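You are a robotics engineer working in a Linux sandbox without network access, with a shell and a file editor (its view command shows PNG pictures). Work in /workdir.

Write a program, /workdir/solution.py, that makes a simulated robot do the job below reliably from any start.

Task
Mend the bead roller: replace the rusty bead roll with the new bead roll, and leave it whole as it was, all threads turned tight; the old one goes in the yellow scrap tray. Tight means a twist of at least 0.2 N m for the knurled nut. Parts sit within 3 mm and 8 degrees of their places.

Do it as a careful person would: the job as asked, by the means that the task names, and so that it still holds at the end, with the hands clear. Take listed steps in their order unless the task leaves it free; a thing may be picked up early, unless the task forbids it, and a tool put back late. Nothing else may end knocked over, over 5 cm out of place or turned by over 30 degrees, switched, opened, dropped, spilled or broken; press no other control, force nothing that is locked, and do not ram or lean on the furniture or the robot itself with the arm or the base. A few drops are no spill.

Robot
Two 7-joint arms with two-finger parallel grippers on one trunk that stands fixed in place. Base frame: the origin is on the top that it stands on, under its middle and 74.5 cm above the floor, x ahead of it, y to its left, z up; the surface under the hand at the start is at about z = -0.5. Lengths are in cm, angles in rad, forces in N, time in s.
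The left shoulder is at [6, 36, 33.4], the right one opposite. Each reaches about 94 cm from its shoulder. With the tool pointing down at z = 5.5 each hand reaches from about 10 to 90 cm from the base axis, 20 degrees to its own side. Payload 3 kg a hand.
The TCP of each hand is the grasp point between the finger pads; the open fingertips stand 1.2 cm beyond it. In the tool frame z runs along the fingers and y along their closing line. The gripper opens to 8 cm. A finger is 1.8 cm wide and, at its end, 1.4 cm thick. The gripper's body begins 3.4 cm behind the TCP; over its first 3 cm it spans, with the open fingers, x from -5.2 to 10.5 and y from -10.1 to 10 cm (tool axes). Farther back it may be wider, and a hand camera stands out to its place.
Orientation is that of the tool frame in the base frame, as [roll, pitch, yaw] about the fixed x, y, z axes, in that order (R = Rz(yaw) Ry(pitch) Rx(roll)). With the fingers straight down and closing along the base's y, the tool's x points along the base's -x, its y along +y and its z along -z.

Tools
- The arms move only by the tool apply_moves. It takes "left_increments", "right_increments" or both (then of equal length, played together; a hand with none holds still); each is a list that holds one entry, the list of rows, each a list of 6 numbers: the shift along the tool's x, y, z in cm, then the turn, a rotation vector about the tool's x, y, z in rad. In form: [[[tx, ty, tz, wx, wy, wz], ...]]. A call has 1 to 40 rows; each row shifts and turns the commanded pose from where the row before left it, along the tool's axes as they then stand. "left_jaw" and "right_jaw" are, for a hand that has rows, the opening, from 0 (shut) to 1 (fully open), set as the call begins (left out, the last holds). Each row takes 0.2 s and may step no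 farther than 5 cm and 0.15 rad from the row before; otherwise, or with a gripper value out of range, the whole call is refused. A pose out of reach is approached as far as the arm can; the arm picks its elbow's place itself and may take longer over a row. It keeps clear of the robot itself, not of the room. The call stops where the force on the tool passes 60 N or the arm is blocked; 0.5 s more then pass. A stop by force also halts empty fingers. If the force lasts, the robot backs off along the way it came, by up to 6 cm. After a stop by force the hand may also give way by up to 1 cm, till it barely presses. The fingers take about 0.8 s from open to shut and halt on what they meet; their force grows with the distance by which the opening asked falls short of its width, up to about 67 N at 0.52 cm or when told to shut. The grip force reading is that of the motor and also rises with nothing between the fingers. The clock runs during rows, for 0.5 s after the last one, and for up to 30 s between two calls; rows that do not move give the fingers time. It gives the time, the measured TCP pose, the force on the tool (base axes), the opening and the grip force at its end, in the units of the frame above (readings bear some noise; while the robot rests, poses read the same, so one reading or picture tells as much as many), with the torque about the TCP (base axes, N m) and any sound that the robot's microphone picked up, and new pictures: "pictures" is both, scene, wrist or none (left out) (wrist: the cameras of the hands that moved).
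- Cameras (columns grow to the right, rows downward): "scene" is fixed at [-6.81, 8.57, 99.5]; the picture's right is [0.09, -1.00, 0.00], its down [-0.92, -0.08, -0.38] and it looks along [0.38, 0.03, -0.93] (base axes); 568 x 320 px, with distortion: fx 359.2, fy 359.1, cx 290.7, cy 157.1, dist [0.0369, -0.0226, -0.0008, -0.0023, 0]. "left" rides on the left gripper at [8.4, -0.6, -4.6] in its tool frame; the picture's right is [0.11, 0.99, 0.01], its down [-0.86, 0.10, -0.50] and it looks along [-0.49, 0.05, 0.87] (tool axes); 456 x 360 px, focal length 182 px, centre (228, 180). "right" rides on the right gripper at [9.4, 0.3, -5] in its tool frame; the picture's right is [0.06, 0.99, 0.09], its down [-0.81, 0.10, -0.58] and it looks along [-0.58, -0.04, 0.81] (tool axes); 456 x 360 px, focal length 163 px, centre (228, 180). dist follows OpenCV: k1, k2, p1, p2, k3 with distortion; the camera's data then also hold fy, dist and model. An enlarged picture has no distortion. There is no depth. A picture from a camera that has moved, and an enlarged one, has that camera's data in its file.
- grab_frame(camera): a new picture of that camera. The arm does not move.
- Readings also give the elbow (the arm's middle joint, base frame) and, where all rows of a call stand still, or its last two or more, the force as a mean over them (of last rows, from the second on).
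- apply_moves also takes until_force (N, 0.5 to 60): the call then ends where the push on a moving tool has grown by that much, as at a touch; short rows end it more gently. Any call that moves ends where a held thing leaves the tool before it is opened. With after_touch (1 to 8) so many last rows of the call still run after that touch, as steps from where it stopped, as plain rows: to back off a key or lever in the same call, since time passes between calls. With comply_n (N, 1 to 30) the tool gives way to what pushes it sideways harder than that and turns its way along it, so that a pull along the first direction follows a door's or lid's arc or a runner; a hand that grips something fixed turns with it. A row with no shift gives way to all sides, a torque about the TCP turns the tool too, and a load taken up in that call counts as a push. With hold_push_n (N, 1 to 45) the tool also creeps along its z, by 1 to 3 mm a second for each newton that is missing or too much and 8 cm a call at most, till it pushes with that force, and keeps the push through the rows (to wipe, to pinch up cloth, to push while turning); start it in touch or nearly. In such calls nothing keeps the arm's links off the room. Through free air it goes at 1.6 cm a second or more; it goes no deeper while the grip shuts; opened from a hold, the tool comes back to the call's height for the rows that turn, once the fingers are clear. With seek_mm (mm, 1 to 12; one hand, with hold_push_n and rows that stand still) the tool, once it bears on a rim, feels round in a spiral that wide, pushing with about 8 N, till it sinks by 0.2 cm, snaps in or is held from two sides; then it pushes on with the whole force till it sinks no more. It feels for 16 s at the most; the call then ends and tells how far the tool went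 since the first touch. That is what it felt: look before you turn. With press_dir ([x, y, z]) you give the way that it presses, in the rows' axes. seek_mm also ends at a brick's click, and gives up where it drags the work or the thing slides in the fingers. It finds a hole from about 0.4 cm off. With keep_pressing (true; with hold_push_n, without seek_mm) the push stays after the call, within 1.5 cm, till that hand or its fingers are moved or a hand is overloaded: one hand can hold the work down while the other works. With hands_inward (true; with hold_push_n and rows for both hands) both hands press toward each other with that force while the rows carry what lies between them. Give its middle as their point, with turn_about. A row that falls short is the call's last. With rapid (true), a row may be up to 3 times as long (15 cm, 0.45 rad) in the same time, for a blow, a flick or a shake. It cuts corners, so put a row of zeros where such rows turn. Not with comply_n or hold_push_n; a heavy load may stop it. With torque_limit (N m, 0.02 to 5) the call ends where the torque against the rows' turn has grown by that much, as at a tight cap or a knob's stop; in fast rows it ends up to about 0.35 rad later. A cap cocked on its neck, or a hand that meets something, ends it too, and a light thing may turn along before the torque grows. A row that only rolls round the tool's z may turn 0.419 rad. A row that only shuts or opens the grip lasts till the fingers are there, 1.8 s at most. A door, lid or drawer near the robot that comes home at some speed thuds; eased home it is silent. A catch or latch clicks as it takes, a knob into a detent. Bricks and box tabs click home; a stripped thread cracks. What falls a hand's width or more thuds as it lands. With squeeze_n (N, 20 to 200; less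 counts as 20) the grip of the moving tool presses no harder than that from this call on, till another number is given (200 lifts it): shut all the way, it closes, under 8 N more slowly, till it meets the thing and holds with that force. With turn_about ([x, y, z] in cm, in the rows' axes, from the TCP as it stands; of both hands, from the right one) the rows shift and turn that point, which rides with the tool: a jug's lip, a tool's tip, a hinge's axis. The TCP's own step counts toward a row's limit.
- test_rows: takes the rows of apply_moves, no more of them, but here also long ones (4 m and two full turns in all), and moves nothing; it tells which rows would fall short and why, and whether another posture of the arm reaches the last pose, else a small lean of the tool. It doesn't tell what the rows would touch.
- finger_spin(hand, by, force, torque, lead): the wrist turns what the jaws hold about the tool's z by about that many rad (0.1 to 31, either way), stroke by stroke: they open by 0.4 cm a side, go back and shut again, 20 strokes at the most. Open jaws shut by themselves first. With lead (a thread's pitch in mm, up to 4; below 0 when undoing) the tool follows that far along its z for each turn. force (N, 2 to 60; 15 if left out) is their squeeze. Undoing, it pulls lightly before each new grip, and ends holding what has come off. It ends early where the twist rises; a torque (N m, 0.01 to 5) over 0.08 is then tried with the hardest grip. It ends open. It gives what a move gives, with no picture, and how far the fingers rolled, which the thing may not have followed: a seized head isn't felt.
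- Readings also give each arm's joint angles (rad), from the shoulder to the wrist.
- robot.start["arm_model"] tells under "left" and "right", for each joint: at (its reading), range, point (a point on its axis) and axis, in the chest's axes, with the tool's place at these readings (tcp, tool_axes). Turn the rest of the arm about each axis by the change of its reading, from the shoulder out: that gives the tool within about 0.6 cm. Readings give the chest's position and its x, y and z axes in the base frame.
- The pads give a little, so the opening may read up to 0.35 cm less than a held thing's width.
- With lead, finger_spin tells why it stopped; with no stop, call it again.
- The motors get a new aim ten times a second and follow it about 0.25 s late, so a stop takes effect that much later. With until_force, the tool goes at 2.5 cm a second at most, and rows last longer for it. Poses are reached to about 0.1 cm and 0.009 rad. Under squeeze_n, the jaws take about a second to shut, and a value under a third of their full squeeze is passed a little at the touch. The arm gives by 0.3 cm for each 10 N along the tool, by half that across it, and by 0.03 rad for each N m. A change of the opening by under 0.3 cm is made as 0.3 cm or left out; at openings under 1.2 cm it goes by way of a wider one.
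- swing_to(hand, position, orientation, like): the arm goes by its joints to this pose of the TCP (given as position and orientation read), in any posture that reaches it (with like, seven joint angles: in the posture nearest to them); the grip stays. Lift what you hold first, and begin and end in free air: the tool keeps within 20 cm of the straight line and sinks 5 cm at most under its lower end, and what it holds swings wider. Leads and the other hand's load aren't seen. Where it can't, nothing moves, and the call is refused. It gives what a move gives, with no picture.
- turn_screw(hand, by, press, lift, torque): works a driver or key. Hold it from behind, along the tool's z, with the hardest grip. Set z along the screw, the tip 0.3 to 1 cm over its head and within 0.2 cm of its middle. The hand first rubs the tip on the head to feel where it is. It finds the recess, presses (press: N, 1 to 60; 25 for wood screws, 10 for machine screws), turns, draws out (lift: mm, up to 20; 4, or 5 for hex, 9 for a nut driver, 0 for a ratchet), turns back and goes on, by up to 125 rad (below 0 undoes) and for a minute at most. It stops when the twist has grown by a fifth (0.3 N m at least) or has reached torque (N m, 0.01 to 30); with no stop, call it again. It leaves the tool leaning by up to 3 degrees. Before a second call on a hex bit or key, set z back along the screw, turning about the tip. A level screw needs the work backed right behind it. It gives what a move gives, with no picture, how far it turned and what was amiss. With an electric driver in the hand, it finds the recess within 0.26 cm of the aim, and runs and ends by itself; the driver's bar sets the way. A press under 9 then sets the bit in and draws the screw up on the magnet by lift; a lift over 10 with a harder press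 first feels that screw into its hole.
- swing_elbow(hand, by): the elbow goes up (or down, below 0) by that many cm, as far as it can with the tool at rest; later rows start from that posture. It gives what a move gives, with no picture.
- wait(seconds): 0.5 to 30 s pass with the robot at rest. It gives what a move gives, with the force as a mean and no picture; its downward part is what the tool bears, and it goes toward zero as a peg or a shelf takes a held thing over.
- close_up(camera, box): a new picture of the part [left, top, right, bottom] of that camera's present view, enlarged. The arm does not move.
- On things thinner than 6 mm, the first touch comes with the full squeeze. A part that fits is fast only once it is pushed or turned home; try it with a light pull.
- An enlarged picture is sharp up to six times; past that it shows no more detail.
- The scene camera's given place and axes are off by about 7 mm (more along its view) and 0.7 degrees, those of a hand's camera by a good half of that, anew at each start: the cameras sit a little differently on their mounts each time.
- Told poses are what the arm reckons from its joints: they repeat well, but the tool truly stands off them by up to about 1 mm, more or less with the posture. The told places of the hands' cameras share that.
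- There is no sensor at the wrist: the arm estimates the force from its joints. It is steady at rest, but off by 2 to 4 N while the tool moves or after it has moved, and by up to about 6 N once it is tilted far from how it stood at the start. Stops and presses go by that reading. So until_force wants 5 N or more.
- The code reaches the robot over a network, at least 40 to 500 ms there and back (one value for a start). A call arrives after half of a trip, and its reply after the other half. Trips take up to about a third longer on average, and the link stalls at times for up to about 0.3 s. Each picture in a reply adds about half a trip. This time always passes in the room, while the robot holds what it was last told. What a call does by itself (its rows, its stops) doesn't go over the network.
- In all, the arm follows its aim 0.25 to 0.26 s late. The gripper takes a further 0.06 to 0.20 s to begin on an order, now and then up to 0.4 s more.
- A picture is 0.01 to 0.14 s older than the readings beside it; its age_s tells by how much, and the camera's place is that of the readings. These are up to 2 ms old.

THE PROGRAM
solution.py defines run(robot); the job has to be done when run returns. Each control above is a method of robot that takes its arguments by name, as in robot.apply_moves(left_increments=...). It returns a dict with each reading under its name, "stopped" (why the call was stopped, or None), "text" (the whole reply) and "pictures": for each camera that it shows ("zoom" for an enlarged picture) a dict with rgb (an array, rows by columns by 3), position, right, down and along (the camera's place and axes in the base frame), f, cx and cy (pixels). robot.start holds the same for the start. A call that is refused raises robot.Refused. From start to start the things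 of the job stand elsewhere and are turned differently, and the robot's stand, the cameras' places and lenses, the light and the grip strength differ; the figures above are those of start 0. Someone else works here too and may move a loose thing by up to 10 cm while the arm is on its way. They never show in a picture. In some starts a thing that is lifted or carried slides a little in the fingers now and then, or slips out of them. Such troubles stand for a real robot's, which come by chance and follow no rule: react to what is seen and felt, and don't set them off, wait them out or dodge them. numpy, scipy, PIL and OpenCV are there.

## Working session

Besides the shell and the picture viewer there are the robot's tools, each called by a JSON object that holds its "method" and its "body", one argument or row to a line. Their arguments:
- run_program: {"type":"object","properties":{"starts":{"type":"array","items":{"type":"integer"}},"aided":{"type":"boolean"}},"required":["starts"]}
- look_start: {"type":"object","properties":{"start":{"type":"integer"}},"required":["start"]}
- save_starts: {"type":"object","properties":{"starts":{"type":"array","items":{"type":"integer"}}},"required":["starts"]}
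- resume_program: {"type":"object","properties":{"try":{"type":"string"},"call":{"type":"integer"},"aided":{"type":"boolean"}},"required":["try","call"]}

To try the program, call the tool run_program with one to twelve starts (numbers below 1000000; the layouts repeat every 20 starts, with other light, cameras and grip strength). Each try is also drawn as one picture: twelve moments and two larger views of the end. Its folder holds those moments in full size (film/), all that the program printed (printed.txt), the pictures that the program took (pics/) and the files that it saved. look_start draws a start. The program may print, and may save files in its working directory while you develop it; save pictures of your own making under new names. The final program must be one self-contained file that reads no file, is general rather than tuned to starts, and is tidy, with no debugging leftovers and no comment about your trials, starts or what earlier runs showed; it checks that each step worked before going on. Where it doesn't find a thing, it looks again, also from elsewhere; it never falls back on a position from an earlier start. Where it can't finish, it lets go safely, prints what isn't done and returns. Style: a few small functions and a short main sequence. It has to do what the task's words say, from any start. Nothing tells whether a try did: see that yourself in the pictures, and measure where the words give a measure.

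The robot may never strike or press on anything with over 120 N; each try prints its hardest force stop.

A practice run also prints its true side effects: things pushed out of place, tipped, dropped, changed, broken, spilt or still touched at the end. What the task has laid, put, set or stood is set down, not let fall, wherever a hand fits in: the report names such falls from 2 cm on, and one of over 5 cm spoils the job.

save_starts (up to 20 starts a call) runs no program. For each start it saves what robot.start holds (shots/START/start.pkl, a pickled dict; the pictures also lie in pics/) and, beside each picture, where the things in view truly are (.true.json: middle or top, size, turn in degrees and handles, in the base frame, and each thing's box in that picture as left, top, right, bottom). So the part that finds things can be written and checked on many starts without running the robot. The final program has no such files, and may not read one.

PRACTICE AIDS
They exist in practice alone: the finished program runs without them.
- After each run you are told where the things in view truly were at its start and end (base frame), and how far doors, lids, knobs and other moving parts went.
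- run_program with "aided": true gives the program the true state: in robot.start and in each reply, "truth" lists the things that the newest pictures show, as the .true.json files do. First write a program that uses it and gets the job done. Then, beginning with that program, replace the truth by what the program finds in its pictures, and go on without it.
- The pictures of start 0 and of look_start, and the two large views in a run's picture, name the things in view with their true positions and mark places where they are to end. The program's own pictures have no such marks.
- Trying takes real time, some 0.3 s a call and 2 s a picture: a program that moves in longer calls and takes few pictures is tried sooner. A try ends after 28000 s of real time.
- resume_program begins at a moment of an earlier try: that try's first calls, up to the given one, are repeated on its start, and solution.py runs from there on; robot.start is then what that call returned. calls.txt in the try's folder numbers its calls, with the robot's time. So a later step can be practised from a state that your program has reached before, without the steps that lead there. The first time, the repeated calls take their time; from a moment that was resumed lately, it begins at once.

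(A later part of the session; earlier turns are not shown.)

```bash
cd /workdir && for r in 006 007; do echo == $r; cut -c1-200 runs/${r}_start0/printed.txt | tail -48; sed -n '/^def run/,$p' runs/${r}_start0/solution.py; done
```

```text
== 006
right go [35 -5 33] err [ 0.    0.   -0.05] [ 0.    -0.003  0.002] F [ 1.5 -1.1 -0.9] w 8.0 q [ 0.62  -0.377  0.188  2.468  0.077  1.044  0.757] None 1.5
left go [35 30 36] err [ 0.03  0.05 -0.04] [-0.001 -0.002  0.002] F [ 1.3  0.3 -1.6] w 8.0 q [ 0.445 -0.963 -0.468  2.796  0.129  1.176 -1.468] None 4.6
left go [35 14 37] err [ 0.11 -0.02  0.05] [-0.002 -0.    -0.004] F [ 1.3  0.1 -0.4] w 8.0 q [ 0.927 -0.927 -0.557  2.902  0.705  0.691 -1.581] None 6.5
left go [35 18 37] err [-0.08 -0.02 -0.05] [0.002 0.    0.001] F [ 0.9 -0.7 -0.2] w 8.0 q [ 0.796 -0.995 -0.599  2.922  0.607  0.815 -1.587] None 9.5
right go [35 -5 33] err [0.02 0.02 0.02] [ 0.    -0.002  0.   ] F [ 2.3 -0.2  1. ] w 8.0 q [ 0.489 -0.387  0.311  2.463  0.131  1.054  1.497] None 11.5
right go [35 -5 33] err [0.03 0.03 0.04] [0.004 0.003 0.002] F [ 1.1 -2.3  1.2] w 5.0 q [-0.016 -0.517  0.764  2.449  0.396  1.117  2.07 ] None 14.3
{'stopped': None, 'text': 'every row is in reach', 'every row is in reach': '', 'truth': [{'name': 'bead roller frame', 'centre': [28.7, 10.1, 5.0], 'size': [19.7, 10.8, 10.9], 'yaw': -125.0, 'tilt': 
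{'stopped': None, 'text': 'every row is in reach', 'every row is in reach': '', 'truth': [{'name': 'bead roller frame', 'centre': [28.7, 10.1, 5.0], 'size': [19.7, 10.8, 10.9], 'yaw': -125.0, 'tilt': 
  >> [35.02 -4.97 33.05] [-3.14  -0.005  1.573] F [ 1.3 -2.   1. ] M [0.22, 0.1, -0.06] w 5.0 g 0.0 q [-0.012 -0.517  0.761  2.449  0.394  1.115  2.066] | clock: 17.3 | right joints allow a turn about
  >> [35.02 -4.97 33.05] [-3.14  -0.005  1.573] F [ 1.3 -2.1  0.9] M [0.23, 0.1, -0.07] w 5.0 g 0.1 q [-0.012 -0.517  0.761  2.449  0.394  1.115  2.066] | clock: 18.3 | right joints allow a turn about
  >> [35.02 -4.97 33.05] [-3.14  -0.005  1.573] F [ 1.4 -2.   1. ] M [0.21, 0.1, -0.07] w 5.0 g 0.0 q [-0.012 -0.517  0.761  2.449  0.394  1.115  2.066] | clock: 19.2 | right joints allow a turn about
0.02 [35.02 -4.97 33.04] [-3.14, -0.003, 1.573] [ 1.1 -1.9  1.2]
0.02 [35.02 -4.89 33.05] [-3.14, -0.005, 1.573] [ 0.9 -1.8  1. ]
0.02 [35.13 -4.89 33.01] [-3.138, -0.003, 1.573] [ 0.2 -1.1  1.1]
0.05 [35.13 -4.93 32.88] [-3.138, -0.003, 1.573] [ 0.7 -0.4  1.4]
0.05 [35.18 -4.83 32.89] [-3.14, -0.005, 1.573] [ 1.1 -1.3  0.1]
0.1 [35.28 -4.67 32.78] [-3.14, -0.005, 1.573] [ 0.7 -1.6  0.1]
-0.05 [35.24 -4.75 32.77] [-3.14, -0.003, 1.573] [ 0.8 -1.  -0.1]
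-0.05 [35.13 -4.8  32.91] [-3.14, -0.005, 1.573] [-0.1 -0.8 -1. ]
-0.05 [35.17 -4.8  32.91] [-3.14, -0.005, 1.573] [ 0.3 -0.7 -1.1]
-0.05 [35.07 -4.92 32.97] [-3.14, -0.005, 1.573] [ 0.5  0.1 -1.1]
-0.05 [35.08 -4.91 32.97] [-3.14, -0.005, 1.573] [ 0.5  0.1 -1.1]
1 [36.04 -3.99 32.  ] [-3.138, -0.003, 1.573] [-0.8 -1.   0.2]
-1 [35.01 -4.99 32.98] [-3.14, -0.005, 1.573] [ 1.8  0.8 -1.5]
1 [36.01 -3.96 32.01] [-3.138, -0.003, 1.573] [-0.5 -1.1  0.8]
-1 [35.03 -4.96 32.99] [-3.14, -0.005, 1.573] [ 0.4 -0.7 -0.9]
[35.05 -4.94 32.98] [ 0.5 -0.7 -0.9]
def run(robot):
    L, A = Arm(robot, 'left'), Arm(robot, 'right')
    A.go([35, -5, 33], down(np.pi))
    L.go([35, 30, 36], down(np.pi / 2, -0.5))
    L.go([35, 14, 37], down(np.pi / 2, -1.0), pictures='both')
    show(robot, 'left', A.p + [-4, 0, 5], 11, [])
    show(robot, 'left', A.p + [0, -4, 0], 3, [])
    L.go([35, 18, 37])
    A.go([35, -5, 33], down(np.pi * .75))
    show(robot, 'left', A.p + [-3, -3, 0], 3, [])
    A.go([35, -5, 33], down(np.pi / 2), jaw=5)
    show(robot, 'left', A.p + [0, 0, 5], 14, [])
    show(robot, 'left', A.p + [0, 0, 1], 6, [])
    print(robot.test_rows(right_increments=[[[0, 0, 5, 0, 0, 0], [-90, 0, 0, 0, 0, 0]]]))
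    print(robot.test_rows(right_increments=[[[0, 0, 5, 0, 0, 0]]]))
    for i in range(3):
        A.rows([[0] * 6]); extra(A)
    for d in (0.02, 0.02, 0.02, 0.05, 0.05, 0.1, -0.05, -0.05, -0.05, -0.05, -0.05, 1, -1, 1, -1):
        A.rows([[d, d, d, 0, 0, 0]]); print(d, A.p, A.r['right_orientation'], A.F)
    A.r = robot.wait(seconds=3); print(A.p, A.F)
== 007
right go [24.07  3.76 13.  ] err [-0.01 -0.05 -0.06] [-0.004 -0.002 -0.003] F [ 2.3 -0.6 -1.3] w 2.9 q [ 1.042  0.068  0.099  2.613 -0.009  0.463 -1.396] None 454.8
right go [24.07  3.76 12.2 ] err [-0.06  0.06  0.01] [0.004 0.004 0.005] F [ 2.3 -0.5 -0.6] w 2.9 q [ 1.045  0.091  0.098  2.613 -0.031  0.438 -1.367] None 455.8
      [([24.0, 3.8, 11.5], -84.0, 1), ([13.9, -2.9, 0.2], 179.0, 0), ([28.7, 10.2, 5.0], -126.0, 0)]
    knurled nut [24.0, 3.8, 11.6] -84.0 1 [10.9, 12.3]
    knurled nut [13.9, -2.9, 0.2] 179.0 0 [-0.5, 0.9]
right go [24.07  3.76 11.  ] err [-0.06  0.06  0.86] [-0.    -0.     0.006] F [ 3.1 -0.6  0.2] w 2.8 q [ 1.04   0.101  0.101  2.611 -0.023  0.431 -1.374] stopped in row 11 (right hand): the force on t
touch [24.01  3.82 11.86] [-3.142, 0.0, -0.606] F [ 3.1 -0.6  0.2] Mz -0.14 w 2.8 q [ 1.04   0.101 -1.374] 459.8 stopped in row 11 (right hand): the force on the tool changed by as much as was asked; 
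      [([24.1, 3.8, 11.1], -70.0, 0), ([13.9, -2.9, 0.2], 179.0, 0), ([28.7, 10.2, 5.0], -126.0, 0)]
first [24.05  3.65 11.79] [-3.14, 0.003, 1.412] F [ 0.6 -6.2  0.9] Mz 0.01 w 2.8 q [ 2.663 -1.408  2.079] 464.8  None
      [([24.0, 3.7, 11.0], 45.0, 0), ([13.9, -2.9, 0.2], 179.0, 0), ([28.6, 10.1, 5.0], -126.0, 0)]
pull [24.05  3.65 11.8 ] [3.142, 0.0, 1.416] F [  3.4  -3.4 -11. ] Mz -0.03 w 2.8 q [ 2.669 -1.41   2.072] 466.7  None
      [([24.0, 3.7, 11.0], 45.0, 0), ([13.9, -2.9, 0.2], 179.0, 0), ([28.6, 10.1, 5.0], -126.0, 0)]
back [24.05  3.65 11.8 ] [3.142, 0.0, 1.416] F [ 1.1 -5.7 -2. ] Mz -0.02 w 2.8 q [ 2.667 -1.41   2.07 ] 468.5  None
right go [24.07  3.76 11.9 ] err [ 0.07 -0.01 -0.05] [ 0.    -0.005  0.011] F [ 0.7 -0.7 -1.8] w 4.0 q [ 2.314  0.246 -1.094  2.592  0.492  0.48  -1.042] None 474.2
shut [24.09  3.73 11.83] [3.141, 0.005, -1.312] F [ 1.3  0.2 -1.2] Mz -0.09 w 2.85 q [ 2.314 -1.094 -1.038] 475.8  None
turn [24.09  3.73 11.82] [-3.141, 0.005, -1.669] F [ 2.7 -1.3  0. ] Mz -0.04 w 2.85 q [ 2.405 -1.169 -0.759] 477.0 stopped in row 3 (right hand): the torque grew by the amount asked; the commanded pos
      [([24.1, 3.7, 11.0], 24.0, 0), ([13.9, -2.9, 0.2], 179.0, 0), ([28.6, 10.1, 5.0], -126.0, 0)]
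right go [24.07  3.76 11.89] err [ 0.02 -0.04 -0.09] [0.005 0.    0.006] F [ 0.2 -0.4 -0.1] w 3.95 q [ 2.332  0.255 -1.107  2.594  0.501  0.48  -1.047] None 486.0
shut [24.05  3.71 11.77] [-3.136, 0.0, -1.307] F [ 0.6 -0.3 -0.3] Mz -0.06 w 2.85 q [ 2.33  -1.105 -1.047] 487.8  None
turn [24.06  3.71 11.76] [-3.14, 0.003, -2.07] F [ 0.9 -1.2 -1.1] Mz -0.04 w 2.85 q [ 2.463 -1.216 -0.415] 489.2 stopped in row 3 (right hand): the torque grew by the amount asked; the commanded pose 
      [([24.1, 3.7, 11.0], -19.0, 0), ([13.9, -2.9, 0.2], 179.0, 0), ([28.6, 10.1, 5.0], -126.0, 0)]
right go [24.07  3.76 11.84] err [ 0.14 -0.01 -0.06] [0.002 0.    0.005] F [ 1.4 -0.8  0.8] w 4.05 q [ 2.316  0.257 -1.094  2.588  0.503  0.485 -1.054] None 497.6
shut [24.09  3.8  11.77] [3.14, -0.002, -1.309] F [-0.9 -1.8  2.7] Mz -0.03 w 2.88 q [ 2.32  -1.098 -1.049] 499.2  None
turn [24.18  3.76 11.74] [-3.139, -0.002, -2.553] F [ 2.5 -0.6  0.9] Mz 0.05 w 2.88 q [ 2.512 -1.26  -0.007] 501.2 stopped in row 5 (right hand): the torque grew by the amount asked; the commanded pos
      [([24.1, 3.7, 11.0], -91.0, 0), ([13.9, -2.9, 0.2], 179.0, 0), ([28.7, 10.1, 5.0], -125.0, 0)]
right go [24.07  3.76 11.78] err [-0.1  -0.   -0.07] [ 0.002 -0.002  0.016] F [ 0.2 -2.4  0.1] w 3.98 q [ 2.3    0.243 -1.077  2.594  0.478  0.475 -1.021] None 508.8
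shut [24.04  3.76 11.76] [-3.14, 0.002, -1.314] F [ 0.3 -2.5  0.8] Mz -0.11 w 2.88 q [ 2.297 -1.075 -1.023] 510.3  None
turn [24.06  3.76 11.76] [-3.14, 0.004, -1.647] F [ 1.9 -1.  -2.5] Mz -0.04 w 2.88 q [ 2.37  -1.138 -0.749] 511.5 stopped in row 3 (right hand): the torque grew by the amount asked; the commanded pose
      [([24.1, 3.7, 11.0], -110.0, 0), ([13.9, -2.9, 0.2], 179.0, 0), ([28.6, 10.1, 5.0], -126.0, 0)]
right go [24.07  3.76 11.84] err [ 0.01  0.01 -0.11] [-0.002 -0.002  0.011] F [0.7 0.2 1.3] w 3.98 q [ 2.272  0.234 -1.056  2.592  0.464  0.476 -1.019] None 520.4
shut [24.07  3.77 11.72] [3.14, 0.002, -1.309] F [0.4 0.  1.6] Mz 0.06 w 2.77 q [ 2.272 -1.056 -1.021] 522.0  None
turn [24.08  3.68 11.67] [-3.14, 0.002, 1.826] F [ 3.5 -4.9 -0.5] Mz -0.03 w 2.77 q [ 2.644 -1.382  1.691] 524.4  None
      [([24.0, 3.7, 10.9], 69.0, 0), ([13.9, -2.9, 0.2], 179.0, 0), ([28.6, 10.1, 5.0], -126.0, 0)]
right go [24.07  3.76 11.81] err [ 0.03  0.03 -0.06] [0.002 0.002 0.01 ] F [ 1.3 -1.3  0.7] w 3.98 q [ 2.293  0.243 -1.073  2.59   0.471  0.48  -1.023] None 530.1
shut [24.06  3.69 11.74] [-3.14, -0.002, -1.31] F [ 0.7 -1.3  0.2] Mz 0.05 w 2.77 q [ 2.295 -1.075 -1.021] 531.4  None
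turn [24.05  3.71 11.69] [3.142, -0.004, 1.835] F [ 1.9 -2.2  0.7] Mz -0.09 w 2.75 q [ 2.644 -1.384  1.679] 533.8  None
      [([24.0, 3.7, 10.8], -111.0, 0), ([13.9, -2.9, 0.2], 179.0, 0), ([28.6, 10.1, 5.0], -126.0, 0)]
right go [24.07  3.76 11.84] err [ 0.06 -0.04 -0.07] [-0.002 -0.     0.009] F [ 0.8 -1.7  0.3] w 3.95 q [ 2.3    0.244 -1.082  2.59   0.48   0.485 -1.033] None 538.7
shut [24.08  3.69 11.84] [3.138, -0.002, -1.3] F [-2.6 -6.8  3.2] Mz 0.05 w 2.77 q [ 2.304 -1.086 -1.035] 540.1  None
turn [24.07  3.74 11.79] [-3.14, -0.005, 1.84] F [-2.9 -3.2  0.8] Mz 0.0 w 2.75 q [ 2.648 -1.388  1.672] 542.5  None
      [([24.1, 3.7, 10.8], 70.0, 0), ([13.9, -2.9, 0.2], 179.0, 0), ([28.6, 10.1, 5.0], -126.0, 0)]
right go [24.07  3.76 11.86] err [ 0.05  0.02 -0.04] [ 0.002 -0.004  0.005] F [ 0.6  0.3 -2.1] w 3.95 q [ 2.304  0.244 -1.082  2.592  0.483  0.478 -1.038] None 547.3
shut [24.09  3.69 11.86] [-3.142, 0.004, -1.312] F [ 0.7  0.2 -2.1] Mz 0.0 w 2.75 q [ 2.311 -1.091 -1.028] 548.9  None
turn [24.08  3.73 11.81] [3.141, -0.002, 1.921] F [ 0.8 -3.2  0.9] Mz -0.03 w 2.75 q [ 2.644 -1.384  1.602] 552.2 stopped in row 8 (right hand): the torque grew by the amount asked; the commanded pose
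      [([24.1, 3.7, 10.7], -106.0, 0), ([13.9, -2.9, 0.2], 179.0, 0), ([28.7, 10.1, 5.0], -126.0, 0)]
spin [24.06  3.74 11.74] [-3.138, -0.002, 2.056] F [ 0.3  0.5 -0.7] Mz -0.03 w 4.3 q [ 2.576 -1.316  1.573] 576.7  3.002
      [([24.1, 3.7, 10.7], 82.0, 0), ([13.9, -2.9, 0.2], 179.0, 0), ([28.7, 10.1, 5.0], -126.0, 0)]
  >> [24.06  3.74 11.74] [-3.138e+00 -2.000e-03  2.056e+00] F [ 0.3  0.5 -0.7] M [-0.02, 0.14, -0.03] w 4.3 g 0.1 q [ 2.576  0.553 -1.316  2.539  0.939  0.684  1.573] | clock: 576.7 | stops so far: 1,
def run(robot):
    import builtins
    L, A = Arm(robot, 'left'), Arm(robot, 'right')
    a = np.radians(-125.5); T = -0.5
    c = np.array([28.65, 10.18, 0]); u = np.array([np.cos(a), np.sin(a), 0]); Z = np.array([0, 0, 1.])
    R = down(-1.0)
    A.go([28, 0, 30])
    A.r = robot.swing_to(hand='right', position=[32, -2, 28], orientation=list(Rot.from_matrix(R).as_euler('xyz')), like=[0.9, 0, 0, 2.2, 0, 0.9, -1])
    A.go([34.2, -2, 6], R); A.go([34.2, -2, 3], R, until_force=8);  A.go([34.2, -2, 0.9], R, until_force=8)
    A.rows([[0] * 6], jaw=0, squeeze_n=25); st(A)
    A.go([34.2, -2, 16], R)
    p = c + 7.88 * u
    R = down(-0.6)
    A.go(p + 15 * Z, R); A.go(p + 13 * Z, R); A.go(p + 12.2 * Z, R); tr(robot)
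    show(robot, 'right', A.p, 4)
    A.go(p + 11.0 * Z, R, step=0.05, until_force=5); st(A, 'touch'); tr(robot)
    def turn(t, lead=0.125, **kw):
        n = int(np.ceil(abs(t) / kw.pop('step', 0.4)))
        A.rows([[0, 0, lead * t / n / 2 / np.pi, 0, 0, t / n]] * n, **kw)
    try:
        turn(4.5)
    except robot.Refused as e:
        print(e); turn(4.5, step=0.14)
    st(A, 'first'); tr(robot)
    A.rows([[0, 0, -0.1, 0, 0, 0]] * 4); st(A, 'pull'); tr(robot)
    A.rows([[0, 0, 0.1, 0, 0, 0]] * 3); st(A, 'back')
    for k in range(14):
        A.rows([[0] * 6], jaw=4)
        turn(-3.14 - (k == 0) * 0.7, 0)
        A.go([*p[:2], A.p[2] + 0.04], down(-1.3))
        A.rows([[0] * 6], jaw=0, squeeze_n=40); st(A, 'shut')
        turn(3.14, 0, torque_limit=0.15); st(A, 'turn'); tr(robot)
        if A.r['stopped'] and k > 6: break
    A.r = robot.finger_spin(hand='right', by=3, lead=1.25, torque=0.35); st(A, 'spin'); tr(robot); extra(A)
```

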